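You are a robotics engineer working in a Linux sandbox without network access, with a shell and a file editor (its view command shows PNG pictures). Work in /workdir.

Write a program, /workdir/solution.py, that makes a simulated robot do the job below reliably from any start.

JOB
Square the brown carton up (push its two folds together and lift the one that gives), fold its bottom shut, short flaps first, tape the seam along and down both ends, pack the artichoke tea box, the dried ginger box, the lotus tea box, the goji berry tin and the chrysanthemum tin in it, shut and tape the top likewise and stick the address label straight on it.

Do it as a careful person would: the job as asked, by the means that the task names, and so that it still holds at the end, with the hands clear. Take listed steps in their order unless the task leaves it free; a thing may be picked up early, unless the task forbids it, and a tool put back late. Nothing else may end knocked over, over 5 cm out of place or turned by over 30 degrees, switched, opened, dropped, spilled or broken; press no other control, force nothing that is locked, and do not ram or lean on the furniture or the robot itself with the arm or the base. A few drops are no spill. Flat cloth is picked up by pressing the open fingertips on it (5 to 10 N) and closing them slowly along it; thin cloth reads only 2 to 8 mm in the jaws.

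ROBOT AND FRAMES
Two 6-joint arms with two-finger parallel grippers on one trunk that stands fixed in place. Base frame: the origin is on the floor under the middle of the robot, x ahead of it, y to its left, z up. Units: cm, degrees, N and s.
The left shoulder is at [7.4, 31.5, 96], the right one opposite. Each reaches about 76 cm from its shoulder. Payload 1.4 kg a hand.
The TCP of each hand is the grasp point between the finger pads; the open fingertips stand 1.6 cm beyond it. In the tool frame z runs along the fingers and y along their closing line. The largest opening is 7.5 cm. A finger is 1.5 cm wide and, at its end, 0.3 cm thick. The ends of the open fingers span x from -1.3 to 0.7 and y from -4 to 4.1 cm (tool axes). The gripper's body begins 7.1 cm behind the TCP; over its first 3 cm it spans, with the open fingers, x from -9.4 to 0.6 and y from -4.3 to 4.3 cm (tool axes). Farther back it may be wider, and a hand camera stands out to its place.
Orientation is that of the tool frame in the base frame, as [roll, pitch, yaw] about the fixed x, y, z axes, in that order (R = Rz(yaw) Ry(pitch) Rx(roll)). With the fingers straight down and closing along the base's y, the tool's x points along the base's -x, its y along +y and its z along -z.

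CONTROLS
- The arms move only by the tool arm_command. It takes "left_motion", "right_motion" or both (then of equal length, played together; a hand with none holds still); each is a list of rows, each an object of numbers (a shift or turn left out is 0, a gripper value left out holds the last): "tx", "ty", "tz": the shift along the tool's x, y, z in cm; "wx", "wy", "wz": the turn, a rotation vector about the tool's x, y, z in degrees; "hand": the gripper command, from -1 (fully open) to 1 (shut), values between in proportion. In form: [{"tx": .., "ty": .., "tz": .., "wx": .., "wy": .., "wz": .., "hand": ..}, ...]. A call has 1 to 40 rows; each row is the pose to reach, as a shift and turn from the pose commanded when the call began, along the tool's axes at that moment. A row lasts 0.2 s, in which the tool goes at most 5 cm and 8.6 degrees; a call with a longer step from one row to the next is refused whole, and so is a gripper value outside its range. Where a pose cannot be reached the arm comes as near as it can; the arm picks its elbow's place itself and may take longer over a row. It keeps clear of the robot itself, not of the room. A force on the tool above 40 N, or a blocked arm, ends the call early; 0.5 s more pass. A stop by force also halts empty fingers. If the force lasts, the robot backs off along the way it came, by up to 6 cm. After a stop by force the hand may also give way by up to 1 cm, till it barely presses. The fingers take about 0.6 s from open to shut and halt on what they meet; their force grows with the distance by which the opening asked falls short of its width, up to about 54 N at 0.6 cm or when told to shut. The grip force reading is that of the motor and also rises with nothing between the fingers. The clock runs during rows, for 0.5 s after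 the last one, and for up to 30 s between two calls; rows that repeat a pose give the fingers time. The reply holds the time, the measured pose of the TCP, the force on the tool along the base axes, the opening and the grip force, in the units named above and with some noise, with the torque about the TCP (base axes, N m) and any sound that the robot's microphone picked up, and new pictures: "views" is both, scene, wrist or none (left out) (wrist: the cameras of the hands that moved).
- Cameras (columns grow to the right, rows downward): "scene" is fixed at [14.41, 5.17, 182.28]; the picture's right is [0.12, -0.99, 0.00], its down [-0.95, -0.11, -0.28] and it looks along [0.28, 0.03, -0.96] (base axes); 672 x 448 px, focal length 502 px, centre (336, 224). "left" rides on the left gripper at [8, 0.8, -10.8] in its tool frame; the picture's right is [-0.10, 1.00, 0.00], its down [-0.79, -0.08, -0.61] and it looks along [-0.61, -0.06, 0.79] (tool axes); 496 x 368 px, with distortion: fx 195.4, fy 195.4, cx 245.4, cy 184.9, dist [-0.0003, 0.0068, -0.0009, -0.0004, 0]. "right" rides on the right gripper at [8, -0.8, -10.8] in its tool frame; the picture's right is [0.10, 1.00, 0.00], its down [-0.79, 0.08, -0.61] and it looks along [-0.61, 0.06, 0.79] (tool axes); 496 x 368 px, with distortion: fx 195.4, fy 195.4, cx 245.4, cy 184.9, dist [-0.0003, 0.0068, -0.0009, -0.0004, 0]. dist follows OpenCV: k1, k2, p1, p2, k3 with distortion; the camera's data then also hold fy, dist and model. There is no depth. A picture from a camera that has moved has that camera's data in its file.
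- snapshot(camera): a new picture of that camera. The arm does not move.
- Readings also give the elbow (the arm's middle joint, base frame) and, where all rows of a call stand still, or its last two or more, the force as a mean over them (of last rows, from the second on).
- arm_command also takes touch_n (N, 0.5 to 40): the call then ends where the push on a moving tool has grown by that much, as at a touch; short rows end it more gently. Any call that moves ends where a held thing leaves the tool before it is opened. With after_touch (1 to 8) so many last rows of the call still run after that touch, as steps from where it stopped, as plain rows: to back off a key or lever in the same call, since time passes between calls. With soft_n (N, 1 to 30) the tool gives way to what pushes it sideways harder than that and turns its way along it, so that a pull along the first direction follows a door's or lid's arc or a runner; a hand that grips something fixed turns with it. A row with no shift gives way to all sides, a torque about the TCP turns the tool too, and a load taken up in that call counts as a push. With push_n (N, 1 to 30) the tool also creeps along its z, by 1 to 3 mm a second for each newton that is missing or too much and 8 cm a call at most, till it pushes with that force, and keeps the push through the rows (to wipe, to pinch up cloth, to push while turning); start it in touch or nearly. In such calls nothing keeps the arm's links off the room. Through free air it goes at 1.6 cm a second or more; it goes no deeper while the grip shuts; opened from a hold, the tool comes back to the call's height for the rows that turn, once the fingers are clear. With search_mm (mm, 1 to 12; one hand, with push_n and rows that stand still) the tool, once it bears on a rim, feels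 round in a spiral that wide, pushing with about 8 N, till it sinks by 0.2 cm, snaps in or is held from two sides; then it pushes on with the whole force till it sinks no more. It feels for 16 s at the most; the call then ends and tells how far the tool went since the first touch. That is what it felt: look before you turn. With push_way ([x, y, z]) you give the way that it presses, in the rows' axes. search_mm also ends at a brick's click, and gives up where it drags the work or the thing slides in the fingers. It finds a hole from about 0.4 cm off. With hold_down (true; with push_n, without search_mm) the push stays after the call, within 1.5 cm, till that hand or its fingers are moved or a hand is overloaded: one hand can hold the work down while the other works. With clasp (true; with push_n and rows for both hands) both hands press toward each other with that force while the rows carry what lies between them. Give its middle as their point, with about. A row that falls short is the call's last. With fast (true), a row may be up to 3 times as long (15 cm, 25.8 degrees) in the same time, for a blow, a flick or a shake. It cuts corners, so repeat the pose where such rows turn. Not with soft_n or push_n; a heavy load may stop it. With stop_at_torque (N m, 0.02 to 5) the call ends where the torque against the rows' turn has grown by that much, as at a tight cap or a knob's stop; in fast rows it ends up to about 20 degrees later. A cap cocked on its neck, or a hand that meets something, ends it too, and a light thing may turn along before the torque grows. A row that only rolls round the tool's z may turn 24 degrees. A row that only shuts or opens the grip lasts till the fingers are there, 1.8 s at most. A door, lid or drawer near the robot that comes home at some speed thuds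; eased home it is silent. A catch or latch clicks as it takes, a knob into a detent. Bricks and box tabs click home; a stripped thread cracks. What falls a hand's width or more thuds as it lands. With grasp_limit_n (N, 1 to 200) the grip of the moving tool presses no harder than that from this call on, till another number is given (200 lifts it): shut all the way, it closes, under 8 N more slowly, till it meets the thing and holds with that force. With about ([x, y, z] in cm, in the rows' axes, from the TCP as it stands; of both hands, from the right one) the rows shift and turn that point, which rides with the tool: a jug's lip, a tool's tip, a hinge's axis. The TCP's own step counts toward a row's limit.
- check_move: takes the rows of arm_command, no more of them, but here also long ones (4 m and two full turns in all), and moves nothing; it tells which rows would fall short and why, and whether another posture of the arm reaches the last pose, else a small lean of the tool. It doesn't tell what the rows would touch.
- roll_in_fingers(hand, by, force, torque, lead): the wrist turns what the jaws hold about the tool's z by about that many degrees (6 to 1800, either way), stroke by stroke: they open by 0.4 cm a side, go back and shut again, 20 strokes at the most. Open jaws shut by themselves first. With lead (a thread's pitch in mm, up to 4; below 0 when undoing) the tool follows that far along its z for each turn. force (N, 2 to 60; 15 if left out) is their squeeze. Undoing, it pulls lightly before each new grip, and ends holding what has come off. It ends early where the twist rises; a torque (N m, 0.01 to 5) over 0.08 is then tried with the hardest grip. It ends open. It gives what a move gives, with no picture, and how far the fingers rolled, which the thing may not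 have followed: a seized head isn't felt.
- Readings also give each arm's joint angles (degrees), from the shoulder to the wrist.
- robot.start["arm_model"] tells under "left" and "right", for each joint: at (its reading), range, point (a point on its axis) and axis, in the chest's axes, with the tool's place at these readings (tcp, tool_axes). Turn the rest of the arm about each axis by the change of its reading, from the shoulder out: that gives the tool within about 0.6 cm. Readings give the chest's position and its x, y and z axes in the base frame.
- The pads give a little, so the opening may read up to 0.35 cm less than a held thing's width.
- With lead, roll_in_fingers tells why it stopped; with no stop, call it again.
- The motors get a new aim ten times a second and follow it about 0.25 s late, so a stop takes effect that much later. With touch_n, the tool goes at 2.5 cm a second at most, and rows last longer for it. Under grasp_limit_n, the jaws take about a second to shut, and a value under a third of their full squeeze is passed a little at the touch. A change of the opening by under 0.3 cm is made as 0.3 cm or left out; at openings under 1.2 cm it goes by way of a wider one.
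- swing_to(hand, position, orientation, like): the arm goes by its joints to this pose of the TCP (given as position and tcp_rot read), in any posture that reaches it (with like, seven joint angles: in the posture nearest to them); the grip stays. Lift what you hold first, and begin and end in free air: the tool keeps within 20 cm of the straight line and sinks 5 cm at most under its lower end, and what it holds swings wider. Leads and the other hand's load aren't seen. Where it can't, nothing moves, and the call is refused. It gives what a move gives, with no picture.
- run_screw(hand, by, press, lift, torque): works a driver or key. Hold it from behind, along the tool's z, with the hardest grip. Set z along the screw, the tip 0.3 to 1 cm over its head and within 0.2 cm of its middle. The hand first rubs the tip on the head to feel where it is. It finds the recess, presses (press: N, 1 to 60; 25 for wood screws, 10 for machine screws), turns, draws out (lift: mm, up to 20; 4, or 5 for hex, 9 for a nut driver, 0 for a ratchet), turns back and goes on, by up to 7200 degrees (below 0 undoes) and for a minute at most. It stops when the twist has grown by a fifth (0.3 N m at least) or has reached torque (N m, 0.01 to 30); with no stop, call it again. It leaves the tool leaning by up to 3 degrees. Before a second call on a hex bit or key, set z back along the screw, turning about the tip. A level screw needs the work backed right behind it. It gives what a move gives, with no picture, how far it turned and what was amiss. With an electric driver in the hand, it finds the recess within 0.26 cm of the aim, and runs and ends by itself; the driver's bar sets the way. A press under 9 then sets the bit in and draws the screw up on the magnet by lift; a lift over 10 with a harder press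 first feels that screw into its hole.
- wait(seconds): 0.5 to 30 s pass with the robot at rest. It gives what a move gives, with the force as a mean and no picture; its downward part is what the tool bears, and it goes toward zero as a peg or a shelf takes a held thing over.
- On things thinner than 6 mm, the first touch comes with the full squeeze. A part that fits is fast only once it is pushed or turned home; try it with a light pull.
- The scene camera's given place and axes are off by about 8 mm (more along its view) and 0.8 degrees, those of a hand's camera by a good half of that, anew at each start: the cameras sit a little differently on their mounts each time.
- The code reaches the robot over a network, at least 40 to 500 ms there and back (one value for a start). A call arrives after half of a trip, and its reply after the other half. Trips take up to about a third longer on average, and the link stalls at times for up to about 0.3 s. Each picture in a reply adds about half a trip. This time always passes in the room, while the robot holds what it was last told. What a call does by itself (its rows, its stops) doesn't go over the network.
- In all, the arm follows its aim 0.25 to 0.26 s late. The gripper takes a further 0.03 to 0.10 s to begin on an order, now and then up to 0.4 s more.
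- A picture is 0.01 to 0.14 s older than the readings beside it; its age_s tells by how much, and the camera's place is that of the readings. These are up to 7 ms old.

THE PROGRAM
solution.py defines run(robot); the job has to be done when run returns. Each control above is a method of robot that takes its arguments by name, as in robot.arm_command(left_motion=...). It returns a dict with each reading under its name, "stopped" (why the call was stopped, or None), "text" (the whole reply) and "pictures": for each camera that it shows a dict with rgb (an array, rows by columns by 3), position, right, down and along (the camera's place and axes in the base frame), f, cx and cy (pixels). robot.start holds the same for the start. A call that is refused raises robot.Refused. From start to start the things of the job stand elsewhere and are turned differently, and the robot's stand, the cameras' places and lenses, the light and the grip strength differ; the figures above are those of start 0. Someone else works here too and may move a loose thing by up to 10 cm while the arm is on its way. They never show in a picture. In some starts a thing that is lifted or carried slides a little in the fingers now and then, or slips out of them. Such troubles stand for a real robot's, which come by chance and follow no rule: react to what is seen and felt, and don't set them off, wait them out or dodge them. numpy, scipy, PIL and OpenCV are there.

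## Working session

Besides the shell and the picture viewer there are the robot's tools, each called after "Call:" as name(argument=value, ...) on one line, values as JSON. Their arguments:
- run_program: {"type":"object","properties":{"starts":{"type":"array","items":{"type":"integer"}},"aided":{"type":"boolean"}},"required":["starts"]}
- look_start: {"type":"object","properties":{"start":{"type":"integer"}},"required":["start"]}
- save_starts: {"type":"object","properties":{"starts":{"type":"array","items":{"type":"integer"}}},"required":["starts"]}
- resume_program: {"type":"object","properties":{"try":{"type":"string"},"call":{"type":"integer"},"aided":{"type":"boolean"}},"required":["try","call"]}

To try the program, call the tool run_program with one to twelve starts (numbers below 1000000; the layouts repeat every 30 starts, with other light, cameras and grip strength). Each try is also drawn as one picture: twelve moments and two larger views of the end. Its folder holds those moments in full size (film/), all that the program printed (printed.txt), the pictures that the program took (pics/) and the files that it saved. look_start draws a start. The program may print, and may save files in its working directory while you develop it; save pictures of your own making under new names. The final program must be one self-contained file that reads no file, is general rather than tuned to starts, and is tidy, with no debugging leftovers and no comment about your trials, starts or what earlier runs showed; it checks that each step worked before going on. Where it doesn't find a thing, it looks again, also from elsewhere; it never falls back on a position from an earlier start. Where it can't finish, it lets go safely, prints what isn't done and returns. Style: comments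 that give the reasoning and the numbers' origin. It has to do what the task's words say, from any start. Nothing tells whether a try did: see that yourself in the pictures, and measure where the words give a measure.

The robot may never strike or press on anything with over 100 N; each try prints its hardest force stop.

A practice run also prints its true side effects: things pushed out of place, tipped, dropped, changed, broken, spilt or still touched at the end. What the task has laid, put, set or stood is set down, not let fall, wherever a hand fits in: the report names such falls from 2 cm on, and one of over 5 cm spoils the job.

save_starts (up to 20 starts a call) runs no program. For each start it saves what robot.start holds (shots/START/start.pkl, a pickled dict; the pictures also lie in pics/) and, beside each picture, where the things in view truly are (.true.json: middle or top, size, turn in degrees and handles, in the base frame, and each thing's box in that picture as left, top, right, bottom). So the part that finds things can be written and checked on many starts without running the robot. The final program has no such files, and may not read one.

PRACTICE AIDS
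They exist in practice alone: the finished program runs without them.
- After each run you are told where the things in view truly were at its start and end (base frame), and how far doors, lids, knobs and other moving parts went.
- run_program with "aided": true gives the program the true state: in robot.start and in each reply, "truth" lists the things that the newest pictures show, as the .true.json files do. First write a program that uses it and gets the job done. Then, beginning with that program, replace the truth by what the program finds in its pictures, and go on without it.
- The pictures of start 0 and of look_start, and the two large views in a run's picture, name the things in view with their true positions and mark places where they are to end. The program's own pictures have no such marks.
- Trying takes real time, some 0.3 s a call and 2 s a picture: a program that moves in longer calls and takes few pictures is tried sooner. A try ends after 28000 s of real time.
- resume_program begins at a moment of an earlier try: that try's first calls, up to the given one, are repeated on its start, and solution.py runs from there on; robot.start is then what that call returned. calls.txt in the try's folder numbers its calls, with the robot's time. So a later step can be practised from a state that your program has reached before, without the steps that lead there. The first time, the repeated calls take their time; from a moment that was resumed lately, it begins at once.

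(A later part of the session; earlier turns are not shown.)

```bash
cd /workdir; cat src/e_see.py; cat src/e_truth.py; cat mk.sh lg.sh fk.sh
```

```text
# ---------------------------------------------------------------- pictures

# Colours as (log red/green, log green/blue) after white balance, and how far they scatter.
WOOD = vec(0.30, 0.37)
COLOURS = dict(green=((-0.36, 0.36), 0.22), pink=((0.36, -0.14), 0.16), red=((1.05, 0.12), (0.5, 0.25)),
               yellow=((0.1, 1.15), (0.12, 0.45)), orange=((0.55, 0.95), (0.22, 0.33)))


def soft(v):
    """A smooth step from 0 to 1 about v = 0."""
    return 0.5 + 0.5 * np.tanh(v)


class View:
    """One picture with, for each material, how much each pixel looks like it."""

    def __init__(self, name, picture, cast=(0, 0)):
        self.read = Pose(picture['position'], nearest_rotation(np.column_stack([picture[k] for k in ('right', 'down', 'along')])))
        self.f, self.centre = picture['f'], vec(picture['cx'], picture['cy'])
        self.dist = picture.get('dist', np.zeros(5))
        self.rgb = cv2.GaussianBlur(picture['rgb'].astype(np.float32), (0, 0), 0.7) + 6
        log = np.log(cv2.GaussianBlur(self.rgb, (0, 0), 0.8))
        self.light = log.mean(2) - np.percentile(log.mean(2), 97)
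        self.chroma = log[..., :2] - log[..., 1:]
        self.name, self.cast, self.maps = name, cast, {}
        self.hidden = np.zeros((math.ceil(log.shape[0] / 6), math.ceil(log.shape[1] / 6)), bool)  # by the arms, in cells of 6 pixels

    def project(self, camera, points):
        """Pixels of points; those behind the camera or far outside the picture go to (-99, -99)."""
        local = camera.inv() @ points
        ahead = local[..., 2:] > 0.55 * np.linalg.norm(local[..., :2], axis=-1, keepdims=True) + 0.5
        flat = local[..., :2] / np.where(ahead, local[..., 2:], 1e3)
        r2 = (flat ** 2).sum(-1, keepdims=True)
        k1, k2, p1, p2, k3 = self.dist
        flat = flat * (1 + r2 * (k1 + r2 * (k2 + r2 * k3)) + 2 * flat @ [[p2], [p1]]) + r2 * vec(p2, p1)
        return np.where(ahead, flat * self.f + self.centre, -99)

    def inside(self, pixels, margin=3):
        return ((pixels > margin) & (pixels < vec(*self.light.shape[::-1]) - 1 - margin)).all(-1)

    def hide(self, camera, balls, parts):
        rows, columns = np.indices(self.hidden.shape) * 6 + 2.5
        flat = (np.c_[columns.ravel(), rows.ravel()] - self.centre) / self.f
        points = camera @ np.c_[flat * (1 - self.dist[1] * (flat ** 2).sum(1, keepdims=True) ** 2), np.ones(len(flat))]
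        hidden = behind_balls(balls, camera.p, points) | np.isfinite(entries(parts, camera.p, points).min(1))
        self.hidden = cv2.dilate(hidden.reshape(self.hidden.shape).astype(np.uint8), np.ones((3, 3))) > 0

    def free(self, pixels):
        cells = np.clip(pixels // 6, 0, np.array(self.hidden.shape[::-1]) - 1).astype(int)
        return ~self.hidden[cells[..., 1], cells[..., 0]]

    def colour_cast(self):
        """From the table, which is most of the brown in front of the robot, and the least yellow of it."""
        pixels = self.project(self.read, np.array([[(x, y, TABLE) for x in range(32, 80)] for y in range(-40, 40)]))
        chroma = sample(self.chroma, pixels)[self.inside(pixels) & (sample(self.light, pixels) > -2)]
        chroma = chroma[np.linalg.norm(chroma - WOOD, axis=1) < 0.2]
        yellowness = chroma[:, 1] - chroma[:, 0]
        return np.median(chroma[yellowness <= np.percentile(yellowness, 70)], 0) - WOOD

    def map(self, material):
        if material not in self.maps:
            chroma, lit = self.chroma - self.cast, soft((self.light + 2.5) / 0.25)
            if material in ('card', 'wood'):
                yellower = cv2.GaussianBlur(chroma[..., 1] - chroma[..., 0], (0, 0), 1) - (WOOD[1] - WOOD[0])
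                like = soft((0.13 - abs(yellower - 0.04)) / 0.03) * soft((chroma.sum(2) - 0.38) / 0.06) * lit
                if material == 'card':  # it is yellower than the table by 0.07, but less so in the light that the table throws back
                    like *= 0.45 + 0.55 * soft((yellower - 0.03) / 0.025)
            elif material == 'white':
                like = soft((0.19 - np.linalg.norm(chroma, axis=2)) / 0.05) * soft((self.light + 0.55) / 0.2)
            elif material in ('dark', 'finger'):
                like = np.maximum(soft((0.42 - np.linalg.norm(chroma, axis=2)) / 0.12) * soft((-0.9 - self.light) / 0.3), 1 - lit)
            else:
                middle, spread = COLOURS[material]
                like = soft((1.15 - np.linalg.norm((chroma - middle) / spread, axis=2)) / 0.3) * lit
            self.maps[material] = like.astype(np.float32)
        return self.maps[material]


def sample(image, pixels):
    """The picture's values at a table of pixels."""
    if not pixels.size:
        return np.zeros(pixels.shape[:2] + image.shape[2:])
    return cv2.remap(image, pixels.astype(np.float32), None, cv2.INTER_LINEAR, borderMode=cv2.BORDER_REPLICATE)


class Solid:
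    """A convex body in its own axes: the planes of its faces, and its edges with the faces that meet in them."""

    def __init__(self, corners):
        hull = ConvexHull(corners)
        self.planes = np.unique(hull.equations.round(4) + 0.0, axis=0)
        pairs = [(i, k, j) for i, around in enumerate(hull.neighbors) for k, j in enumerate(around)
                 if i < j and hull.equations[i, :3] @ hull.equations[j, :3] < 0.9999]
        self.ends = hull.points[[np.delete(hull.simplices[i], k) for i, k, _ in pairs]]
        self.faces = hull.equations[[[i, j] for i, _, j in pairs]]


@functools.lru_cache(None)
def cuboid(*size):
    return Solid(np.array(list(itertools.product(*[(-s / 2, s / 2) for s in size]))))


def prism(outline, low, high):
    return Solid(np.array([(x, y, z) for x, y in outline for z in (low, high)]))


def cylinder(radius, low, high):
    return prism([(1.006 * radius * cos(a), 1.006 * radius * sin(a)) for a in range(0, 360, 15)], low, high)


# A solid at a pose. One without a material only hides what lies behind it.
Part = collections.namedtuple('Part', 'solid pose material owner', defaults=[None])


def entries(parts, eye, points):
    """Where the rays from the eye through the points enter each part, as a share of the way (inf: never)."""
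    normals = np.vstack([part.solid.planes[:, :3] @ part.pose.R.T for part in parts])
    heights = np.concatenate([part.solid.planes @ np.r_[part.pose.inv() @ eye, 1] for part in parts])
    first = np.cumsum([0] + [len(part.solid.planes) for part in parts[:-1]])
    rates = (points - eye) @ normals.T + 1e-12
    shares = -heights / rates
    enter = np.maximum.reduceat(np.where(rates < 0, shares, -np.inf), first, 1)
    leave = np.minimum.reduceat(np.where(rates > 0, shares, np.inf), first, 1)
    return np.where((enter < leave) & (enter > 0), enter, np.inf)


def behind_balls(balls, eye, points):
    rays, centres = points - eye, balls[:, :3] - eye
    along = rays / np.linalg.norm(rays, axis=1, keepdims=True) @ centres.T
    return (((centres ** 2).sum(1) - along ** 2 < balls[:, 3] ** 2) & (along > 0)).any(1)


class Outline:
    """Points on the parts' visible contours in one view, about every 6 pixels."""

    def __init__(self, view, camera, parts, everywhere=False):
        eye, rows = camera.p, []
        for k, part in enumerate(parts):
            facing = part.solid.faces @ np.r_[part.pose.inv() @ eye, 1] > 0
            contour = (facing[:, 0] != facing[:, 1]) & bool(part.material)
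            ends = part.pose @ part.solid.ends[contour]
            rows.append(np.c_[ends.reshape(-1, 6), part.solid.faces[contour, :, :3].sum(1) @ part.pose.R.T, np.full(len(ends), k)])
        rows = np.vstack(rows)
        counts = np.ceil(np.linalg.norm(rows[:, 3:6] - rows[:, :3], axis=1) / 0.35).astype(int)
        shares = np.concatenate([(np.arange(n) + 0.5) / n for n in counts])[:, None]
        rows = np.repeat(rows, counts, 0)
        points = rows[:, :3] + shares * (rows[:, 3:6] - rows[:, :3])
        pixels = view.project(camera, points)
        steps = np.linalg.norm(view.project(camera, points + (rows[:, 3:6] - rows[:, :3]) / np.repeat(counts, counts)[:, None]) - pixels, axis=1)
        keep = view.inside(pixels) & (np.diff(np.cumsum(np.minimum(steps, 6)) // 6, prepend=0) > 0)
        rows, points, pixels = rows[keep], points[keep], pixels[keep]
        outward = np.cross(rows[:, 3:6] - rows[:, :3], points - eye)
        outward *= (np.sign((outward * rows[:, 6:9]).sum(1)) / np.linalg.norm(outward, axis=1))[:, None]
        normals = (outward @ camera.R)[:, :2]
        scale = view.f / (camera.inv() @ points)[:, 2] / np.linalg.norm(normals, axis=1)  # pixels per cm
        own = rows[:, 9].astype(int)
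        behind = entries(parts, eye, points + outward * (2.5 / scale)[:, None])
        keep = (behind.min(1) > 1 - 0.6 / np.linalg.norm(points - eye, axis=1)) & (entries(parts, eye, points + 0.02 * outward).min(1) > 0.995)
        materials = np.array([str(part.material) for part in parts])
        inner = np.isfinite(behind.min(1)) & (materials[behind.argmin(1)] == materials[own])  # the same material lies behind
        keep &= np.where(materials[own] == 'finger', ~inner, view.free(pixels) | everywhere)
        self.part, self.points, self.pixels, self.outward, self.scale = own[keep], points[keep], pixels[keep], outward[keep], scale[keep]
        self.normals = (normals / np.linalg.norm(normals, axis=1, keepdims=True))[keep]
        self.material, self.inner = materials[self.part], inner[keep]

    def match(self, view, reach):
        """The four best edges in the picture across each point: their offsets in pixels, and strengths from 0 to 1."""
        steps = np.arange(-reach - 4, reach + 5)
        lines = self.pixels[:, None] + steps[:, None] * self.normals[:, None]
        aside = 1.5 * self.normals[:, None, ::-1] * [1, -1]
        colour = sum(sample(view.rgb, lines + k * aside) for k in (-1, 0, 1))
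        change = (colour[:, 5:-3] - colour[:, 3:-5]) / (colour[:, 5:-3] + colour[:, 3:-5] + 60)
        contrast = np.sqrt(change.mean(2) ** 2 + 12 * change.var(2))
        slope = np.linalg.norm(colour[:, 5:-3] - colour[:, 3:-5], axis=2) * np.sqrt(contrast / (abs(change.mean(2)) + 0.3 * contrast + 1e-6))
        like = np.zeros(lines.shape[:2])
        for material in set(self.material):
            like[self.material == material] = sample(view.map(material), lines[self.material == material])
        within, beyond = (like[:, :-8] + like[:, 1:-7] + like[:, 2:-6]) / 3, (like[:, 6:-2] + like[:, 7:-1] + like[:, 8:]) / 3
        strength = contrast ** 2 / (contrast ** 2 + 0.04 ** 2) * np.where(self.inner[:, None], 0.6 * np.maximum(within, beyond), within * (1 - 0.8 * beyond))
        before, here, after = slope[:, :-2], slope[:, 1:-1], slope[:, 2:]
        free = view.inside(lines[:, 5:-5], 1) & (view.free(lines[:, 5:-5]) | (self.material == 'finger')[:, None])
        strength = strength[:, 1:-1] * ((here >= before) & (here > after) & free)
        offsets = steps[5:-5] + 0.5 * (before - after) / np.minimum(before + after - 2 * here, -1e-6)
        best = np.argsort(-strength, 1)[:, :4]
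        return np.clip(np.take_along_axis(offsets, best, 1), -reach, reach), np.take_along_axis(strength, best, 1)


# ---------------- development layer: logs against the truth, resume ----------------
import json, time, os, pickle, base64, zlib, builtins
np.set_printoptions(suppress=True, linewidth=200)
_LOG = open('log.txt', 'w'); _DAT = open('dat.jsonl', 'w')
DEV = dict(n=0, T={}, new={}, pic=0, second='')
def note(*a):
    _LOG.write(' '.join(map(str, a)) + '\n'); _LOG.flush()
def f1(v): return '(' + ' '.join('%.1f' % x for x in v) + ')'
def dump(**kw):
    _DAT.write(json.dumps(kw, default=lambda a: a.tolist()) + '\n'); _DAT.flush()
def trace(arms, control, r):
    DEV['n'] += 1
    if r.get('clock', 0) > globals().get('LIMIT', 1500): raise RuntimeError('out of time')
    new = {t['name'].replace('brown carton ', ''): t for t in r.get('truth', [])}
    DEV['new'] = dict(DEV['new'] if control == 'snapshot' else {}, **new); DEV['T'].update(new)
    extra = [l[:260] for l in r['text'].split('\n') if l and not l.startswith(('left_', 'right_', 'chest', 'clock', 'left joints', 'right joints', 'stopped')) and 'stops so far' not in l]
    if control != 'snapshot' and (extra or r['stopped']): note('   >>', DEV['n'], (r['stopped'] or '')[:200], *extra)
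    dump(n=DEV['n'], control=control, extra=extra, r={k: v for k, v in r.items() if k not in ('pictures', 'text', 'arm_model')})
def flaps():
    return ' '.join('%s=%.0f' % (''.join(w[0] for w in n.split()), t['now']) for n, t in DEV['T'].items() if 'now' in t and (n == 'back wall' and abs(t['now'] - 90) > 4 or 'flap' in n and abs(t['now']) > 5 and abs(t['now'] - 90) > 1.5))
def carton_truth(c):
    T = DEV['T']; t = T['brown carton']; c = c.copy(); second = c.flaps['lower', 'near'] > 45
    yaw = yaw_of(c.place) + wrap(t['yaw'] + 90 - yaw_of(c.place), 180); R = turn(yaw * Z)
    for n in ('left wall', 'right wall', 'back wall'):
        if n in DEV['new'] or n in T and n == 'back wall': c.shear = 180 - T[n]['now'] if n == 'back wall' else T[n]['now']; break
    if second: c.shear = 90
    p = vec(*t['centre']) + R @ (-7.5 * cos(c.shear) * Y + (0 if c.lying else (-1 if second else 1) * (7.5 * sin(c.shear) + .175)) * X)
    c.place = spot(*p[:2], yaw)
    for wall, n in dict(left='left', right='right', near='back' if second else 'front', far='front' if second else 'back').items():
        k = '%s %s flap' % (n, 'top' if second else 'bottom')
        if k in T: c.flaps['upper', wall] = T[k]['now']
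    return c
def thing_truth(name):
    t = DEV['T'].get({'tape gun': 'red tape gun'}.get(name, name))
    return t and Pose(t['centre'], turn(t['yaw'] * Z)) @ {'tape gun': Pose([14.1, -4.9, 0]), 'address label': Pose(R=turn(90 * Z))}.get(name, Pose())
def off_truth(k):
    if 'brown carton' not in DEV['T']: return ''
    t = carton_truth(k).place
    return 'D%s t%.0f' % (f1([*(k.place.inv() @ t.p)[:2], wrap(yaw_of(t) - yaw_of(k.place))]), DEV['T']['brown carton']['tilt'])
def show(job, tag, *more):
    a, o = job.arms, '%d %s' % (DEV['n'], tag)
    for h in SIDES:
        e = a.tip(h) - a.goal[h] @ TIP
        if a.goal[h].gap(REST[h])[0] > 1: o += ' |%s%s' % (h[0], f1(job.carton.place.R.T @ e)) + (' w%.2f' % a.width(h) if .1 < a.width(h) < 7.3 else '')
    o += ' ' + off_truth(job.carton)
    for m in more:
        if m in DEV['T']: t = DEV['T'][m]; o += ' %s y%.0f t%.0f' % (f1(job.carton.place.inv() @ vec(*t['centre'])), wrap(t['yaw'] - yaw_of(job.carton.place) - 90, 180), t['tilt'])
    note(o, flaps(), *[m for m in more if m not in DEV['T']])
def show_look(job, name):
    e, c = job.eyes, job.carton; o = '%d  see %s q%.2f/%d %s' % (DEV['n'], name[:6], e.quality(name), e.seen.get(name, (0, 0))[1], DEV['second'] if DEV['second'] != '0/1' else '')
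    if name == 'carton':
        o += ' %s sh%.0f f%s %s %s' % (f1([*c.place.p[:2], yaw_of(c.place)]), c.shear, str([round(c.flaps['upper', w]) for w in OUT]).replace(', ', ','), off_truth(c), flaps())
    elif name in job.world.holder: g = job.world.places[name] @ job.grips[name]; o += ' slid' + f1([*g.p, *turn_of(g.R)])
    else:
        p, t = e.place(name), thing_truth(name); o += ' ' + f1([*p.p, yaw_of(p)]) + (' D' + f1([*(t.p - p.p), wrap(yaw_of(t) - yaw_of(p), 180) * (name not in TINS)]) if t else '')
    note(o)
def film(job, *cams):
    for c in cams or ['scene']:
        trace(job.arms, 'snapshot', job.arms.robot.snapshot(camera=c)); dump(pic=c, n=DEV['n'], tag='film', expect=expected(job.world))
def expected(w):
    w = w.carton; return w and dict(p=w.place.p, yaw=yaw_of(w.place), lying=w.lying, shear=w.shear, flaps=list(w.flaps.values()))
def fake(robot): return hasattr(type(robot), 'FAKE')
#!/bin/bash
# mk.sh [extra files]: development build
cd /workdir; cat src/a_geom.py src/b_arm.py src/c_move.py src/d_things.py src/e_see.py src/e_fit.py src/e_truth.py src/f_poses.py src/g_job.py "$@" src/z_dev.py > ${OUT:-solution.py}
#!/bin/bash
# lg.sh run from-regex to-regex [width]
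sed -n "/$2/,/${3:-ZZZZ}/p" runs/$1/log.txt | grep -v 'moved (-\?0.[0-2] -\?0.[0-2] -\?0.[0-9])' | sed 's/ hand out of reach, approached as far as the arm can: row [0-9]*//; s/ C([^)]*)//; s/ t90//; s/ z86.6//; s/\([ (-]\)0\./\1./g; s/-\.0/0/g; s/ w\(1\.[01]\|\.27\|3.16\|2.18\)[0-9]*//g' | cut -c1-${4:-170}
#!/bin/bash
cd /workdir; (python3 tmp/fake.py $1 -v > tmp/f1.txt 2>&1 &  python3 tmp/fake.py $2 -v > tmp/f2.txt 2>&1; wait); cat tmp/f1.txt tmp/f2.txt | grep -E "^[0-9]+ t|Error|Trouble|line " | sed 's/fold_long_f/FL/g; s/put_in/PI/g; s/put_gun_bac/PG/g; s/push_folds/PF/g; s/ [A-Za-z]*:arms=[2-9][.0-9]*//g; s/ PI:l.\(10x10x6\|8x5x4\)=0[.0-9]*//g' | cut -c1-${3:-250}
```

```bash
cd /workdir; cat src/e_fit.py
```

```text
# ---------------------------------------------------------------- finding things, and the arms' own errors

CAMERAS = ('scene', *SIDES)
GOODS_COLOURS = dict(zip(GOODS, ('green', 'orange', 'pink', 'red', 'yellow')))
SHAPES = {
    'table': [Part(prism(TABLE_OUTLINE, -2.9, 0), Pose(), 'wood'), Part(cuboid(16, 18, 6), Pose([51, -14, 3]), None)],  # with the ornament on it
    'instruction board': [Part(cuboid(*BOARD), BOARD_LEAN, 'white')],
    'tape gun': [Part(cylinder(3.8, -0.05, 0.05), Pose([-10.55, 5.85, 2.45]), 'red'), Part(cylinder(5.33, -2.4, 2.4), Pose([-10.55, 5.85, 0]), 'orange'),
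                 Part(cuboid(12.9, 2, 2.85), Pose([-23, 3.1, 0]), 'red'), Part(cuboid(6.8, 4.4, 5.4), Pose([-2.1, 0.9, 0]), None)],
    'label feeder': [Part(cuboid(*FEEDER), Pose(), 'dark')],
    'address label': [Part(cuboid(*LABEL), Pose(), 'white')],
    **{name: [Part(cuboid(*BOX) if size is BOX else cylinder(TIN[0] / 2, -2, 2), Pose(), GOODS_COLOURS[name])] for name, size in GOODS.items()}}
# The pointed end of a finger, from its inner face, and the rest of the hand, which hides what lies behind it.
FINGER = [(1.55, 0.6, -0.55, 0.26), (-0.7, 0.6, -2.25, 0.67), (-3.2, 0.6, -4, 1.64)]  # sections: z, x of the front and the rear, thickness
FINGERS = [(sign, Solid(np.array([corner for z, front, rear, thick in piece for corner in ((front, 0, z), (rear, 0, z), (front, sign * thick, z))])))
           for sign in (1, -1) for piece in zip(FINGER, FINGER[1:])]
PALM = Part(cuboid(10.2, 11.5, 14), Pose([-4.3, 0, -10.1]), None)


TINS = [name for name, size in GOODS.items() if size is TIN]
# Each thing's height over the table, and the turns to try in a search.
LOOSE = {'tape gun': (GUN_HALF, np.arange(-180, 180, 8)), 'address label': (LABEL_TOP - TABLE, np.arange(-84, 85, 12)),
         **{name: (BOARD_TOP - TABLE + 2, np.zeros(1) if name in TINS else np.arange(-90, 90, 15)) for name in GOODS}}
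SLIDE = vec(0.5, 0.1, 0.5, 1, 3, 1)  # how a thing may sit in the fingers: their pads fix three of its six freedoms


def moved(pose, by):
    """A pose shifted (cm) and turned about its own origin (degrees)."""
    return Pose(pose.p + by[:3], turn(by[3:6]) @ pose.R)


def on_table(shift, yaw, lift=0):
    """A doubt of a thing that stands on something."""
    return vec(shift, shift, lift, 0, 0, yaw)


def carton_doubt(shift, yaw, shear=0.5, flaps=0):
    return np.r_[on_table(shift, yaw), shear, np.broadcast_to(flaps, 4)]


class Eyes:
    """Fits the outlines of known shapes to the pictures. One Kalman filter estimates all at once: the things'
    places, how each camera sits on its mount, and what the joints' readings are off by. A hand's camera
    sees its own fingers, so it ties the true fingertips to the things."""

    def __init__(self, robot, arms, world):
        self.robot, self.arms, self.world = robot, arms, world
        self.casts = {}
        self.mount = {s: arms.read[s].inv() @ View(s, robot.start['pictures'][s]).read for s in SIDES}
        self.skew = {name: np.zeros(6) for name in CAMERAS}
        self.slots, self.cov = {}, np.zeros((0, 0))
        self.views, self.seen, self.postures, self.left_out = [], {}, {}, set()
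        self.doubt('scene', (0.8, 0.8, 1.6, 0.8, 0.8, 0.8))
        for side in SIDES:
            self.doubt(side, (0.4, 0.4, 0.9, 0.5, 0.5, 0.5))
            self.doubt(side + ' arm', (1.5, 1.5, 1.8, 2.2, 2, 1.8))
        # The fingers start wide open, which tells how far away the camera sits.
        self.fit([View(s, robot.start['pictures'][s]) for s in SIDES], (14, 6, 4))

    # ------------------------------------------------------------ what is estimated

    def doubt(self, name, sigma, anew=False):
        """Add to the uncertainty of something, or start it anew."""
        if name not in self.slots:
            self.slots[name] = len(self.cov) + np.arange(len(sigma))
            self.cov = np.pad(self.cov, (0, len(sigma)))
        slot = self.slots[name]
        if anew:
            self.cov[slot], self.cov[:, slot] = 0, 0
        self.cov[slot, slot] += np.square(sigma)

    def nudge(self, name, by):
        if name in CAMERAS:
            self.skew[name] = self.skew[name] + by
        elif name.endswith(' arm'):
            self.arms.fault[name[:-4]] = self.arms.fault[name[:-4]] + by
        elif name == 'carton':  # as any thing, and then its shear and its upper flaps
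            carton = self.world.carton
            carton.place = moved(carton.place, by)
            floor, carton.shear = carton.floor, carton.shear + by[6]
            carton.place = floor @ Pose(-WIDE / 2 * cos(carton.shear) * Y)
            for wall, angle in zip(OUT, by[7:]):
                carton.flaps['upper', wall] += angle
        elif name in self.world.holder:
            self.world.places[name] = moved(Pose(), by) @ self.world.places[name]
        elif name in self.world.places:
            self.world.places[name] = moved(self.world.places[name], by)

    def parts(self, name):
        world = self.world
        if name == 'carton':
            plates = world.carton.plates() if world.carton else {}
            return [Part(cuboid(*2 * plate.half), plate.pose, 'card', name) for key, plate in plates.items() if key not in self.left_out]
        if name in SIDES:
            place, half = self.arms.pose(name), self.arms.width(name) / 2
            shapes = [Part(solid, Pose(sign * half * Y), 'finger') for sign, solid in FINGERS] + [PALM]
        else:
            place, shapes = self.place(name), SHAPES[name]
        return [Part(part.solid, place @ part.pose, part.material, name) for part in shapes]

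    def camera(self, view):
        nominal = view.read if view.name == 'scene' else self.arms.pose(view.name) @ self.mount[view.name]
        return nominal @ moved(Pose(), self.skew[view.name])

    def everything(self, view):
        """Only a hand's own camera is near enough to make out its fingers."""
        return [part for name in ['carton', *self.world.places] + [view.name] * (view.name in SIDES) for part in self.parts(name)]

    # ------------------------------------------------------------ fitting

    def take(self, *cameras):
        arms, self.views = self.arms, []
        for name in cameras:
            reply = self.robot.snapshot(camera=name)
            trace(self.arms, 'snapshot', reply); dump(pic=name, n=DEV['n'], tag='', expect=expected(self.world))  #D
            view = View(name, reply['pictures'][name])
            if name in SIDES:  # the arm may have crept since its last reading
                arms.read[name] = view.read @ self.mount[name].inv()
            if name not in self.casts:
                self.casts[name] = view.colour_cast()
            view.cast = self.casts[name]
            self.hide_arms(view)
            self.views.append(view)
        return self.views

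    def hide_arms(self, view):
        arms, camera = self.arms, self.camera(view)
        balls = np.vstack([arms.chain[s].body(arms.chain[s].solve([arms.pose(s)]), hand_balls(arms.width(s)))[0] for s in SIDES if s != view.name])
        view.hide(camera, balls, [part for s in SIDES for part in self.parts(s)])

    def rates(self, view):
        """How fast each part moves past the camera with each number of the filter, as a twist about the base's origin."""
        def frames(name):
            owners = {name, name[:-4], *(held for held, side in self.world.holder.items() if name == side + ' arm')}
            return [self.camera(view)] + [part.pose for owner in present if owner in owners for part in self.parts(owner)], owners

        parts = self.everything(view)
        present, rates = list(dict.fromkeys(part.owner for part in parts)), np.zeros((len(parts), 6, len(self.cov)))
        for name, slot in self.slots.items():
            before, owners = frames(name)
            for k in np.flatnonzero(self.cov[slot, slot]):
                step = 0.01 * np.eye(len(slot))[k]
                self.nudge(name, step)
                after, _ = frames(name)
                self.nudge(name, -step)
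                spins = np.array([b.R @ a.R.T for a, b in zip(before, after)])[:, [2, 0, 1], [1, 2, 0]]
                twists = np.c_[[b.p - a.p for a, b in zip(before, after)] - np.cross(spins, [a.p for a in before]), spins] / 0.01
                rates[[part.owner in owners for part in parts], :, slot[k]] = twists[1:]
                rates[:, :, slot[k]] -= twists[0]
        return rates

    def measure(self, view, rates, reach):
        """For each point of the outlines: how it moves with the filter's numbers, the edges near it, and how much it counts."""
        self.hide_arms(view)
        parts = self.everything(view)
        outline = Outline(view, self.camera(view), parts)
        lever = np.c_[outline.outward, np.cross(outline.points, outline.outward)] * outline.scale[:, None]
        noise = np.hypot(0.7, 0.1 * outline.scale)  # pixels: the picture's, and a millimetre of the shapes'
        worth = 1 / (2 + np.bincount(outline.part)[outline.part] / 12)  # the points of one part err alike
        owners = np.array([part.owner for part in parts])[outline.part]
        return (np.einsum('ni,nij->nj', lever, rates[outline.part]), *outline.match(view, reach), noise, worth, owners, outline.inner)

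    def fit(self, views, reaches=(26, 9, 4)):
        """Each point takes the edge that suits best, first loosely and then ever more strictly."""
        rates, total = [self.rates(view) for view in views], np.zeros(len(self.cov))
        for reach in reaches:
            slopes, offsets, strengths, noise, worth, owners, inner = map(
                np.concatenate, zip(*[self.measure(view, rate, reach) for view, rate in zip(views, rates)]))
            spread = np.minimum(((slopes @ self.cov) * slopes).sum(1), (reach / 2.2) ** 2)
            step = np.zeros(len(total))
            for loose in (1, 1, 0.6, 0.35, 0.2, 0.1, 0.05, 0, 0):
                variance = noise ** 2 + loose * spread
                chances = strengths * np.exp(-(offsets - (slopes @ step)[:, None]) ** 2 / (3 * variance[:, None]))
                shares = chances / (0.12 + chances.sum(1, keepdims=True)) * (worth / variance)[:, None]
                gain = np.linalg.solve(np.eye(len(total)) + self.cov @ (slopes.T * shares.sum(1) @ slopes), self.cov)
                step = gain @ (slopes.T @ ((shares * offsets).sum(1) + shares.sum(1) * (slopes @ total))) - total
            total += step
            for name, slot in self.slots.items():
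                self.nudge(name, step[slot])
        self.cov = (gain + gain.T) / 2
        found, counts = np.minimum(chances.max(1) / 0.35, 1), np.where(inner, 0.3, 1)
        self.seen = {name: (found @ (counts * (owners == name)), counts[owners == name].sum()) for name in set(owners)}

    def fit_all(self, views):
        """The scene camera goes first: it errs least, and brings the hands' cameras within reach of the right edges."""
        self.fit([view for view in views if view.name == 'scene'] or views, (26, 8))
        self.fit(views)

    def quality(self, name):
        """The share of a thing's outline that the last fit found, marked down where little of it is in view."""
        found, points = self.seen.get(name, (0, 0))
        return found / (points + 4)

    def evidence(self, name):
        found, points = self.seen.get(name, (0, 0))
        return found - 0.35 * points

    def search(self, views, name, shifts, changes):
        """Move a thing to where its material lies within its outline and not beyond. Tries each change at each shift."""
        anchor, best = self.parts(name)[0].pose.p, (-np.inf, None)
        for change in changes:
            self.nudge(name, change)
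            parts = self.parts(name)
            ways = shifts + (anchor - parts[0].pose.p) * (name != 'carton' and name not in self.world.holder)
            scores, count = np.zeros(len(ways)), 1
            for view in views:
                camera = self.camera(view)
                outline = Outline(view, camera, parts, everywhere=True)
                outer = np.flatnonzero(~outline.inner)
                outer = outer[::len(outer) // 50 + 1]
                for material in set(outline.material[outer]):
                    pick = outer[outline.material[outer] == material]
                    within, beyond = (view.project(camera, ways[:, None] + outline.points[pick] + gap * outline.outward[pick]) for gap in (-0.8, 0.8))
                    clear = view.inside(within) & view.inside(beyond) & view.free(within) & view.free(beyond)
                    scores += ((sample(view.map(material), within) ** 2 - sample(view.map(material), beyond) ** 2) * clear).sum(1)
                count += len(outer)
            self.nudge(name, -change)
            if scores.max() / count > best[0]:
                best = scores.max() / count, change + np.pad(ways[scores.argmax()], (0, len(change) - 3))
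        self.nudge(name, best[1])

    def sweep(self, views, name, angles, within=200):
        """Search the table for a thing, wherever its material shows and no other thing accounts for that."""
        part = self.parts(name)[0]
        others = [other for other in self.everything(views[0]) if other.owner not in (name, 'label feeder', 'carton') and other.material != 'wood']
        points = self.world.places['table'] @ (grid(32, 54) + [30, -52, part.pose.p[2] - TABLE])
        shows = np.zeros(len(points), bool)
        for view in views:
            camera = self.camera(view)
            pixels = view.project(camera, points)
            like = sample(view.map(part.material), pixels.reshape(65, -1, 2))
            shows |= ((cv2.dilate(like, np.ones((3, 3))).ravel() > 0.7) & view.inside(pixels) & view.free(pixels)
                      & np.isinf(entries(others, camera.p, points).min(1)))
        for block in self.world.room(without=(name, 'label feeder')):
            shows &= block.gap(np.c_[points, np.full(len(points), 2)][:, None]) > 0
        shifts, size = points[shows] - part.pose.p, len(self.slots[name])
        self.search(views, name, np.vstack([0 * X, shifts[np.linalg.norm(shifts, axis=1) < within]]), turns(angles, size))
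        self.search(views, name, grid(1.5, 1.5, 0.5), turns((-6, -3, 0, 3, 6), size))

    def save(self):
        return copy.deepcopy((self.world.carton, self.world.places, self.skew, self.arms.fault, self.slots, self.cov, self.seen))

    def restore(self, state):
        self.world.carton, self.world.places, self.skew, self.arms.fault, self.slots, self.cov, self.seen = copy.deepcopy(state)

    # ------------------------------------------------------------ looking

    def survey(self):
        """Find everything: the big things from above, which sets the hands' cameras right, and then the small
        ones in all pictures, since the arms hide some from above. Gives the names of those not found."""
        world, views = self.world, self.take(*CAMERAS)
        world.carton, world.places = None, {'table': spot(28, 50, 0)}
        self.doubt('table', on_table(2, 1.5), anew=True)
        self.search(views[:1], 'table', grid(16, 16), turns((0,)))
        middle = world.places['table'] @ Pose([25, -52, 0])
        world.places['instruction board'] = middle @ Pose(13 * X)
        self.doubt('instruction board', on_table(1.5, 4), anew=True)
        self.search(views[:1], 'instruction board', grid(12, 12), turns(range(-16, 17, 4)))
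        world.carton = Carton(middle @ Pose(-9 * X))
        self.doubt('carton', carton_doubt(1.5, 5), anew=True)
        self.sweep(views[:1], 'carton', range(-48, 49, 6))
        self.fit(views[:1])
        self.fit(views[1:])
        for name, (height, _) in LOOSE.items():
            world.places[name] = middle + height * Z
            self.find(views, name)
        self.fit(views, (12, 6, 4))
        return [name for name in ('table', 'carton', *LOOSE) if not self.sure(name)]

    def find(self, views, name, within=200):
        self.doubt(name, on_table(1.2, 8 * (name not in TINS), 0.3 * (name in GOODS)), anew=True)
        self.sweep(views, name, LOOSE[name][1] - (wrap(yaw_of(self.world.places[name]), 180) if name == 'address label' else 0), within)
        if name == 'address label':
            self.world.places['label feeder'] = self.world.places[name] @ FEEDER_PLACE
            self.doubt('label feeder', on_table(1.2, 5), anew=True)

    def sure(self, name):
        """Well matched, and by edges that fix its turn (the gun's round roll alone does not)."""
        yaw = self.slots[name][5]
        return self.quality(name) > 0.42 and self.cov[yaw, yaw] < (5 if name in GOODS else 2) ** 2

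    def place(self, name):
        place, holder = self.world.places[name], self.world.holder.get(name)
        return self.arms.pose(holder) @ place if holder else place

    def look(self, name, cameras, searches, enough, refine=None):
        """Fit everything from where it is believed to be. Unless the thing then matches well enough,
        start again after each search, and keep the best."""
        views = self.take(*cameras)
        for side in SIDES:  # the joints' errors change with the posture, by up to 0.6 degrees
            posture = np.array(self.arms.reply[side + '_joint angles'])
            self.doubt(side + ' arm', np.full(6, min(0.6, 0.1 + norm(posture - self.postures.get(side, posture)) / 150)))
            self.postures[side] = posture
        before, results = self.save(), []
        for search in (None, *searches):
            if search:
                self.restore(before)
                search(views)
            self.fit_all(views)
            if refine:
                refine(views)
            results.append((self.evidence(name), len(results), self.save()))
            if self.quality(name) > enough:
                break
        self.restore(max(results)[2])
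        DEV['second'] = '%d/%d' % (max(results)[1], len(results))  #D
        return self.sure(name)

    def look_at(self, name, *cameras, within=15):
        """Someone may have moved it by 10 cm."""
        self.doubt(name, on_table(0.5, 4 * (name not in TINS)))
        return self.look(name, cameras, [lambda views: self.find(views, name, within)], 0.8)

    def look_at_held(self, name, *cameras):
        slides = np.array([(x, 0, z, 0, angle, 0) for x in range(-3, 4) for z in (-1, 0, 1) for angle in range(-24, 25, 8)], float)
        self.doubt(name, SLIDE, anew=True)
        return self.look(name, cameras, [lambda views: self.search(views, name, np.zeros((1, 3)), slides)], 0.6)

    def look_at_carton(self, *cameras, others=(), scan=()):
        """others: the other states that it may be in. scan: the flaps that may stand at any angle."""
        def search(guess, views):
            self.world.carton = guess.copy()
            self.search(views, 'carton', grid(11, 11), turns(range(-30, 31, 5), 11))

        def walls_first(views):
            self.left_out = {('upper', wall) for wall in scan}
            self.fit_all(views)
            self.scan_flaps(scan, views)

        carton = self.world.carton
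        self.doubt('carton', carton_doubt(1, 4, 0.5 if carton.taped else 3, [4 * (carton.flaps['upper', wall] != 90) for wall in OUT]), anew=True)
        searches = [walls_first] * bool(scan) + [functools.partial(search, guess) for guess in (carton.copy(), *others)]
        return self.look('carton', cameras or CAMERAS, searches, 0.6, scan and functools.partial(self.scan_flaps, scan))

    def scan_flaps(self, walls, views):
        def score(wall, angle):
            flaps['upper', wall], total = angle, 0
            for view in views:
                outline = Outline(view, self.camera(view), self.parts('carton'))
                offsets, strengths = outline.match(view, 6)
                total += (np.minimum((strengths * np.exp(-(offsets / 3.5) ** 2)).max(1) / 0.35, 1) - 0.45) @ np.where(outline.inner, 0.3, 1)
            return total

        flaps, changed = self.world.carton.flaps, np.zeros(4)
        for wall in walls:
            was = flaps['upper', wall]
            self.left_out.discard(('upper', wall))
            flaps['upper', wall] = max((was, *range(-16, 90, 8)), key=lambda angle: score(wall, angle) + 4 * (angle == was))
            changed[list(OUT).index(wall)] = flaps['upper', wall] != was
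        if changed.any():
            self.doubt('carton', carton_doubt(0.3, 1, 0, 5 * changed))
            self.fit(views, (8, 4))

    def shows(self, material, points, normal):
        """How much points on a surface look like a material in the last pictures; NaN where none shows them well."""
        like = np.full(len(points), np.nan)
        for view in self.views:
            camera = self.camera(view)
            pixels, rays = view.project(camera, points), camera.p - points
            shown = (view.inside(pixels) & view.free(pixels) & (rays @ normal > 0.25 * np.linalg.norm(rays, axis=1))
                     & (entries(self.everything(view), camera.p, points + 0.3 * normal).min(1) > 1))
            like = np.fmax(like, np.where(shown, sample(view.map(material), pixels[None])[0], np.nan))
        return like


def grid(span_x, span_y, step=1.0):
    return np.array([(x, y, 0) for x in np.arange(-span_x, span_x + 0.01, step) for y in np.arange(-span_y, span_y + 0.01, step)])


def turns(angles, size=6):
    return np.outer(angles, np.eye(size)[5])
```

```bash
cd /workdir; for s in 2 17 0; do echo "== $s"; grep -E "aim-read|TROUBLE|GAVE|stop|Trace" runs/030_start$s/log.txt | cut -c1-170; done
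```

```text
== 2
12 lifted aim-read (0.5 -0.7 0.9) 3.4 z85.2 pitch82.0 lag (-0.1 0.0 0.0) F (-3.5 -1.8 -4.4) t22.3
13 there aim-read (-0.3 -0.3 4.2) 7.2 z119.5 pitch3.0 lag (0.1 0.2 0.8) F (-0.8 0.7 -4.3) t26.9
14 wait aim-read (-0.3 -0.3 4.2) 7.2 z119.5 pitch3.0 lag (0.1 0.2 0.8) F (-0.2 -0.1 -3.4) t28.7
   >> 15 stopped in row 3 (left hand): the arm was blocked; the commanded pose is now the measured one
15 still +0 aim-read (0.0 0.0 0.0) 0.0 z115.8 pitch10.0 lag (-0.3 0.6 -2.8) F (-0.2 -0.2 -4.1) t30.6
16 raw +3 aim-read (0.1 -0.1 0.1) 0.4 z118.7 pitch9.5 lag (-0.4 0.8 0.1) F (-1.4 0.8 -5.3) t32.1
17 raw +3 aim-read (0.3 -0.1 0.1) 0.4 z121.7 pitch9.6 lag (-0.4 0.7 3.1) F (2.6 -1.6 -1.9) t33.5
   >> 18 stopped in row 3 (left hand): the arm was blocked; the commanded pose is now the measured one
18 raw -6 aim-read (0.0 0.0 0.0) 0.0 z111.8 pitch17.0 lag (-0.6 1.0 -6.7) F (-0.3 0.5 -3.1) t35.4
19 swing aim-read (-0.6 -0.2 4.5) 7.8 z119.2 pitch3.7 lag (0.4 0.2 0.5) F (3.3 -1.2 -0.3) t36.5
20 wait aim-read (-0.5 -0.1 4.5) 7.7 z119.2 pitch3.6 lag (0.3 0.0 0.5) F (0.7 -1.6 -4.4) t38.3
   >> 21 stopped in row 3 (left hand): the arm was blocked; the commanded pose is now the measured one
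21 still +0 aim-read (0.0 0.0 0.0) 0.0 z115.5 pitch10.3 lag (-0.1 0.4 -3.1) F (0.0 0.5 -3.6) t40.2
22 raw +3 aim-read (0.0 -0.1 0.2) 0.2 z118.4 pitch10.2 lag (-0.1 0.5 -0.3) F (-2.2 0.4 -5.8) t41.6
23 raw +3 aim-read (0.3 -0.3 0.1) 0.4 z121.5 pitch10.1 lag (-0.3 0.7 2.9) F (2.3 -1.4 -3.6) t43.0
   >> 24 stopped in row 3 (left hand): the arm was blocked; the commanded pose is now the measured one
24 raw -6 aim-read (0.0 0.0 0.0) 0.0 z111.7 pitch17.3 lag (-0.6 0.9 -6.8) F (0.0 0.4 -2.1) t44.9
25 swing aim-read (-0.4 -0.1 4.5) 7.8 z119.2 pitch3.7 lag (0.2 0.0 0.5) F (1.3 -0.6 -4.6) t46.0
26 soft +3 aim-read (-0.4 -0.1 4.1) 7.4 z122.5 pitch3.3 lag (0.2 0.0 3.9) F (-3.7 2.7 -9.6) t47.4
   >> 27 stopped in row 3 (left hand): the arm was blocked; the commanded pose is now the measured one
27 soft -3 aim-read (0.0 0.0 0.0) 0.0 z115.4 pitch10.9 lag (-0.1 0.3 -3.2) F (0.3 0.3 -3.6) t49.4
28 fast +3 aim-read (0.1 -0.2 0.2) 0.3 z118.2 pitch10.7 lag (-0.2 0.5 -0.4) F (-1.4 0.2 -6.0) t50.8
29 fast -3 aim-read (-0.1 -0.1 0.2) 0.4 z115.2 pitch11.2 lag (0.0 0.5 -3.4) F (-2.5 0.2 -5.4) t52.2
   >> 30 stopped in row 1 (left hand): the force on the tool changed by as much as was asked; the commanded pose now lies on the row's line, as far along as the tool got
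30 touch +3 aim-read (0.0 0.0 0.0) 0.0 z111.9 pitch17.4 lag (-0.8 0.8 -6.6) F (0.3 1.2 -4.5) t53.3
31 wait aim-read (0.0 0.0 0.0) 0.0 z111.9 pitch17.4 lag (-0.8 0.8 -6.6) F (-0.5 0.2 -4.5) t55.1
32 still +0 aim-read (-0.0 0.0 0.0) 0.0 z111.9 pitch17.4 lag (-0.8 0.8 -6.6) F (-1.3 -0.2 -2.8) t56.6
33 raw +3 aim-read (0.1 -0.1 0.5) 0.2 z114.5 pitch17.6 lag (-0.8 0.9 -4.0) F (0.1 0.6 -6.3) t58.0
34 raw -3 aim-read (-0.0 -0.1 0.1) 0.3 z111.8 pitch17.7 lag (-0.8 0.9 -6.7) F (3.7 -1.9 -1.7) t59.4
35 swing aim-read (-0.4 0.1 4.4) 7.6 z119.3 pitch3.5 lag (0.2 -0.1 0.6) F (5.3 -2.1 -2.3) t60.5
36 up aim-read (-0.4 0.0 3.9) 6.6 z122.8 pitch2.6 lag (0.1 -0.0 1.1) F (-0.1 0.7 -7.4) t61.6
   >> 37 stopped in row 1 (left hand): the arm was blocked; the commanded pose is now the measured one
37 down aim-read (0.0 0.0 0.0) 0.0 z115.4 pitch11.0 lag (0.0 0.0 0.0) F (0.2 0.0 -3.3) t63.1
38 swing aim-read (-0.5 -0.0 4.9) 8.2 z118.8 pitch4.1 lag (0.2 -0.0 0.1) F (-0.1 0.2 -7.7) t64.1
43 back aim-read (0.1 0.0 0.2) 0.5 z85.0 pitch81.4 lag (-0.1 -0.0 -0.2) F (0.8 -0.2 -1.0) t74.9
== 17
12 lifted aim-read (0.8 -0.6 1.2) 3.6 z84.5 pitch83.6 lag (-0.3 -0.1 -0.3) F (-0.1 0.0 -6.1) t22.0
13 there aim-read (-0.4 -0.5 4.4) 7.8 z118.4 pitch5.3 lag (0.2 0.4 0.6) F (0.6 -1.6 -2.0) t26.6
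14 wait aim-read (-0.2 -0.3 4.4) 7.8 z118.5 pitch5.4 lag (0.1 0.2 0.7) F (-0.2 1.0 -4.8) t28.3
15 still +0 aim-read (-0.2 -0.3 4.3) 7.8 z118.5 pitch5.3 lag (0.1 0.2 0.7) F (-0.8 1.4 -4.7) t29.7
16 raw +3 aim-read (-0.3 -0.2 4.2) 7.1 z121.7 pitch4.6 lag (0.2 0.1 3.8) F (-2.3 1.6 -6.9) t31.1
17 raw +3 aim-read (-0.4 -0.1 4.0) 7.0 z124.8 pitch4.5 lag (0.4 0.0 6.9) F (-2.4 1.3 -6.7) t32.5
18 raw -6 aim-read (-0.4 0.0 4.6) 8.3 z118.2 pitch5.8 lag (0.2 -0.1 0.4) F (1.4 0.4 -3.3) t33.8
19 swing aim-read (-0.4 -0.0 4.7) 8.3 z118.2 pitch5.9 lag (0.3 -0.1 0.4) F (1.6 -1.5 -3.4) t34.8
20 wait aim-read (-0.4 -0.0 4.7) 8.3 z118.2 pitch5.9 lag (0.3 -0.1 0.4) F (1.1 -0.4 -3.6) t36.5
21 still +0 aim-read (-0.4 -0.0 4.7) 8.3 z118.2 pitch5.9 lag (0.3 -0.1 0.4) F (1.8 -1.0 -3.1) t37.9
22 raw +3 aim-read (-0.2 -0.2 3.8) 6.7 z122.0 pitch4.3 lag (0.1 0.1 4.2) F (-2.6 0.4 -4.8) t39.2
23 raw +3 aim-read (-0.2 -0.1 4.0) 7.0 z124.8 pitch4.6 lag (0.2 -0.0 7.0) F (-4.0 3.0 -8.5) t40.6
24 raw -6 aim-read (-0.4 -0.2 4.3) 8.1 z118.5 pitch5.7 lag (0.2 0.1 0.7) F (4.3 -2.9 0.2) t41.9
25 swing aim-read (-0.3 -0.0 4.4) 7.9 z118.4 pitch5.4 lag (0.2 -0.1 0.6) F (0.1 0.5 -4.5) t42.9
26 soft +3 aim-read (-0.2 -0.1 4.0) 7.0 z121.9 pitch4.5 lag (0.1 0.0 4.0) F (-0.2 0.2 -6.4) t44.2
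27 soft -3 aim-read (-0.4 -0.0 4.7) 8.4 z118.1 pitch5.9 lag (0.2 -0.1 0.3) F (1.3 -0.5 -2.9) t45.6
28 fast +3 aim-read (-0.1 -0.1 4.0) 7.0 z121.8 pitch4.6 lag (0.1 -0.0 4.0) F (-2.6 1.4 -5.6) t47.0
29 fast -3 aim-read (-0.4 -0.1 4.6) 8.2 z118.2 pitch5.7 lag (0.3 0.1 0.4) F (4.0 -2.9 -3.2) t48.3
   >> 30 stopped in row 2 (left hand): the force on the tool changed by as much as was asked; the commanded pose now lies on the row's line, as far along as the tool got
30 touch +3 aim-read (0.0 0.0 0.0) 0.0 z114.6 pitch12.4 lag (-0.2 0.3 -3.1) F (1.0 0.1 -4.7) t49.5
31 wait aim-read (0.0 0.0 0.0) 0.1 z114.6 pitch12.5 lag (-0.3 0.3 -3.1) F (0.3 0.9 -3.8) t51.2
32 still +0 aim-read (0.0 0.0 0.0) 0.1 z114.6 pitch12.5 lag (-0.3 0.3 -3.1) F (0.3 1.6 -2.9) t52.5
33 raw +3 aim-read (0.1 -0.1 0.2) 0.3 z117.4 pitch12.3 lag (-0.3 0.4 -0.3) F (-1.4 0.5 -5.9) t53.9
34 raw -3 aim-read (-0.0 -0.1 0.4) 0.6 z114.2 pitch13.0 lag (-0.2 0.4 -3.5) F (0.7 -0.4 -2.3) t55.3
35 swing aim-read (-0.4 -0.0 4.8) 8.4 z118.0 pitch5.9 lag (0.2 -0.1 0.2) F (2.0 0.5 -7.1) t56.2
36 up aim-read (-0.4 -0.2 3.9) 6.9 z121.9 pitch4.4 lag (0.2 0.2 1.0) F (-1.1 0.2 -6.7) t57.2
37 down aim-read (-0.5 -0.1 4.5) 8.2 z118.3 pitch5.7 lag (0.3 0.0 0.5) F (-0.1 0.1 -2.7) t58.2
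38 swing aim-read (-0.4 -0.0 4.5) 8.0 z118.4 pitch5.6 lag (0.3 -0.0 0.6) F (0.9 -1.9 -2.9) t59.2
43 back aim-read (0.1 0.3 0.3) 0.6 z84.5 pitch82.7 lag (-0.1 -0.3 -0.3) F (2.5 2.1 -2.4) t69.8
== 0
12 lifted aim-read (0.4 -0.6 1.2) 3.1 z84.5 pitch81.7 lag (0.0 -0.0 -0.1) F (4.8 2.6 -5.6) t20.6
13 there aim-read (0.1 -0.4 4.0) 7.4 z116.5 pitch9.4 lag (0.0 0.1 0.9) F (0.7 -0.4 -1.6) t25.1
14 wait aim-read (0.1 -0.4 4.0) 7.5 z116.5 pitch9.5 lag (0.0 0.2 0.9) F (-0.7 -0.2 -3.8) t26.7
15 still +0 aim-read (0.1 -0.4 4.0) 7.5 z116.5 pitch9.5 lag (0.0 0.2 0.9) F (0.2 0.6 -2.9) t27.9
16 raw +3 aim-read (0.1 -0.3 3.9) 7.0 z119.6 pitch9.0 lag (0.0 0.1 4.0) F (-2.7 0.8 -7.1) t29.1
17 raw +3 aim-read (-0.2 -0.2 4.0) 7.0 z122.6 pitch9.0 lag (0.3 0.0 7.0) F (-2.2 1.2 -6.9) t30.3
18 raw -6 aim-read (-0.1 -0.2 4.7) 8.4 z115.9 pitch10.4 lag (0.2 -0.0 0.3) F (2.3 -1.0 -1.8) t31.5
19 swing aim-read (-0.1 -0.2 4.7) 8.4 z115.9 pitch10.4 lag (0.3 0.0 0.3) F (-2.5 1.0 -6.2) t32.3
20 wait aim-read (-0.1 -0.2 4.7) 8.4 z115.9 pitch10.4 lag (0.2 -0.0 0.3) F (0.3 -0.8 -4.2) t33.9
21 still +0 aim-read (-0.1 -0.2 4.7) 8.4 z115.9 pitch10.4 lag (0.2 -0.0 0.3) F (0.9 0.0 -4.7) t35.1
22 raw +3 aim-read (0.1 -0.2 4.0) 7.0 z119.6 pitch9.0 lag (-0.0 0.0 4.0) F (-1.8 1.9 -5.3) t36.3
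23 raw +3 aim-read (-0.1 -0.2 3.9) 7.1 z122.6 pitch9.1 lag (0.2 -0.0 7.0) F (-3.2 0.8 -7.9) t37.5
24 raw -6 aim-read (-0.2 -0.0 4.6) 8.3 z116.0 pitch10.3 lag (0.3 -0.2 0.4) F (3.6 -1.3 -0.8) t38.7
25 swing aim-read (-0.1 -0.2 4.5) 8.3 z116.0 pitch10.3 lag (0.2 0.0 0.4) F (0.1 0.3 -4.3) t39.6
26 soft +3 aim-read (-0.0 -0.1 3.9) 6.9 z119.7 pitch9.0 lag (0.1 -0.0 4.1) F (-2.8 -0.2 -6.6) t40.8
27 soft -3 aim-read (-0.2 -0.1 4.6) 8.4 z115.9 pitch10.4 lag (0.3 -0.1 0.3) F (2.8 0.1 -2.1) t42.0
28 fast +3 aim-read (0.0 -0.2 3.8) 6.8 z119.8 pitch8.8 lag (0.1 -0.0 4.2) F (-2.1 1.4 -6.2) t43.2
29 fast -3 aim-read (-0.1 -0.0 4.6) 8.3 z116.0 pitch10.3 lag (0.3 -0.2 0.4) F (3.1 -1.3 -2.9) t44.4
   >> 30 stopped in row 2 (left hand): the force on the tool changed by as much as was asked; the commanded pose now lies on the row's line, as far along as the tool got
30 touch +3 aim-read (0.0 0.0 0.0) 0.0 z112.5 pitch17.0 lag (-0.2 0.2 -3.1) F (-0.6 0.8 -3.0) t45.3
31 wait aim-read (0.0 0.0 0.0) 0.0 z112.5 pitch17.0 lag (-0.2 0.2 -3.1) F (0.3 0.8 -3.7) t46.9
32 still +0 aim-read (0.0 0.0 0.0) 0.0 z112.5 pitch17.0 lag (-0.2 0.2 -3.1) F (-0.1 -0.5 -3.2) t48.1
33 raw +3 aim-read (0.1 -0.2 0.2) 0.3 z115.3 pitch16.8 lag (-0.3 0.4 -0.3) F (-2.0 0.8 -6.2) t49.4
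34 raw -3 aim-read (0.0 -0.0 0.2) 0.4 z112.4 pitch17.4 lag (-0.2 0.2 -3.2) F (1.7 -0.9 -2.0) t50.6
35 swing aim-read (-0.1 -0.3 4.7) 8.3 z115.9 pitch10.4 lag (0.2 0.1 0.3) F (-1.3 0.9 -7.0) t51.4
36 up aim-read (-0.1 -0.3 3.8) 6.8 z119.7 pitch8.8 lag (0.0 0.2 1.1) F (-4.8 1.1 -8.6) t52.2
37 down aim-read (0.1 -0.3 4.6) 8.4 z116.0 pitch10.4 lag (0.1 0.1 0.4) F (3.1 -1.7 -0.8) t53.0
38 swing aim-read (0.0 -0.2 4.5) 8.1 z116.0 pitch10.2 lag (0.1 0.0 0.4) F (0.3 -1.1 -3.7) t53.9
43 back aim-read (0.2 0.0 0.3) 0.3 z84.2 pitch81.2 lag (-0.2 -0.0 -0.3) F (0.9 0.3 -2.8) t63.8
```

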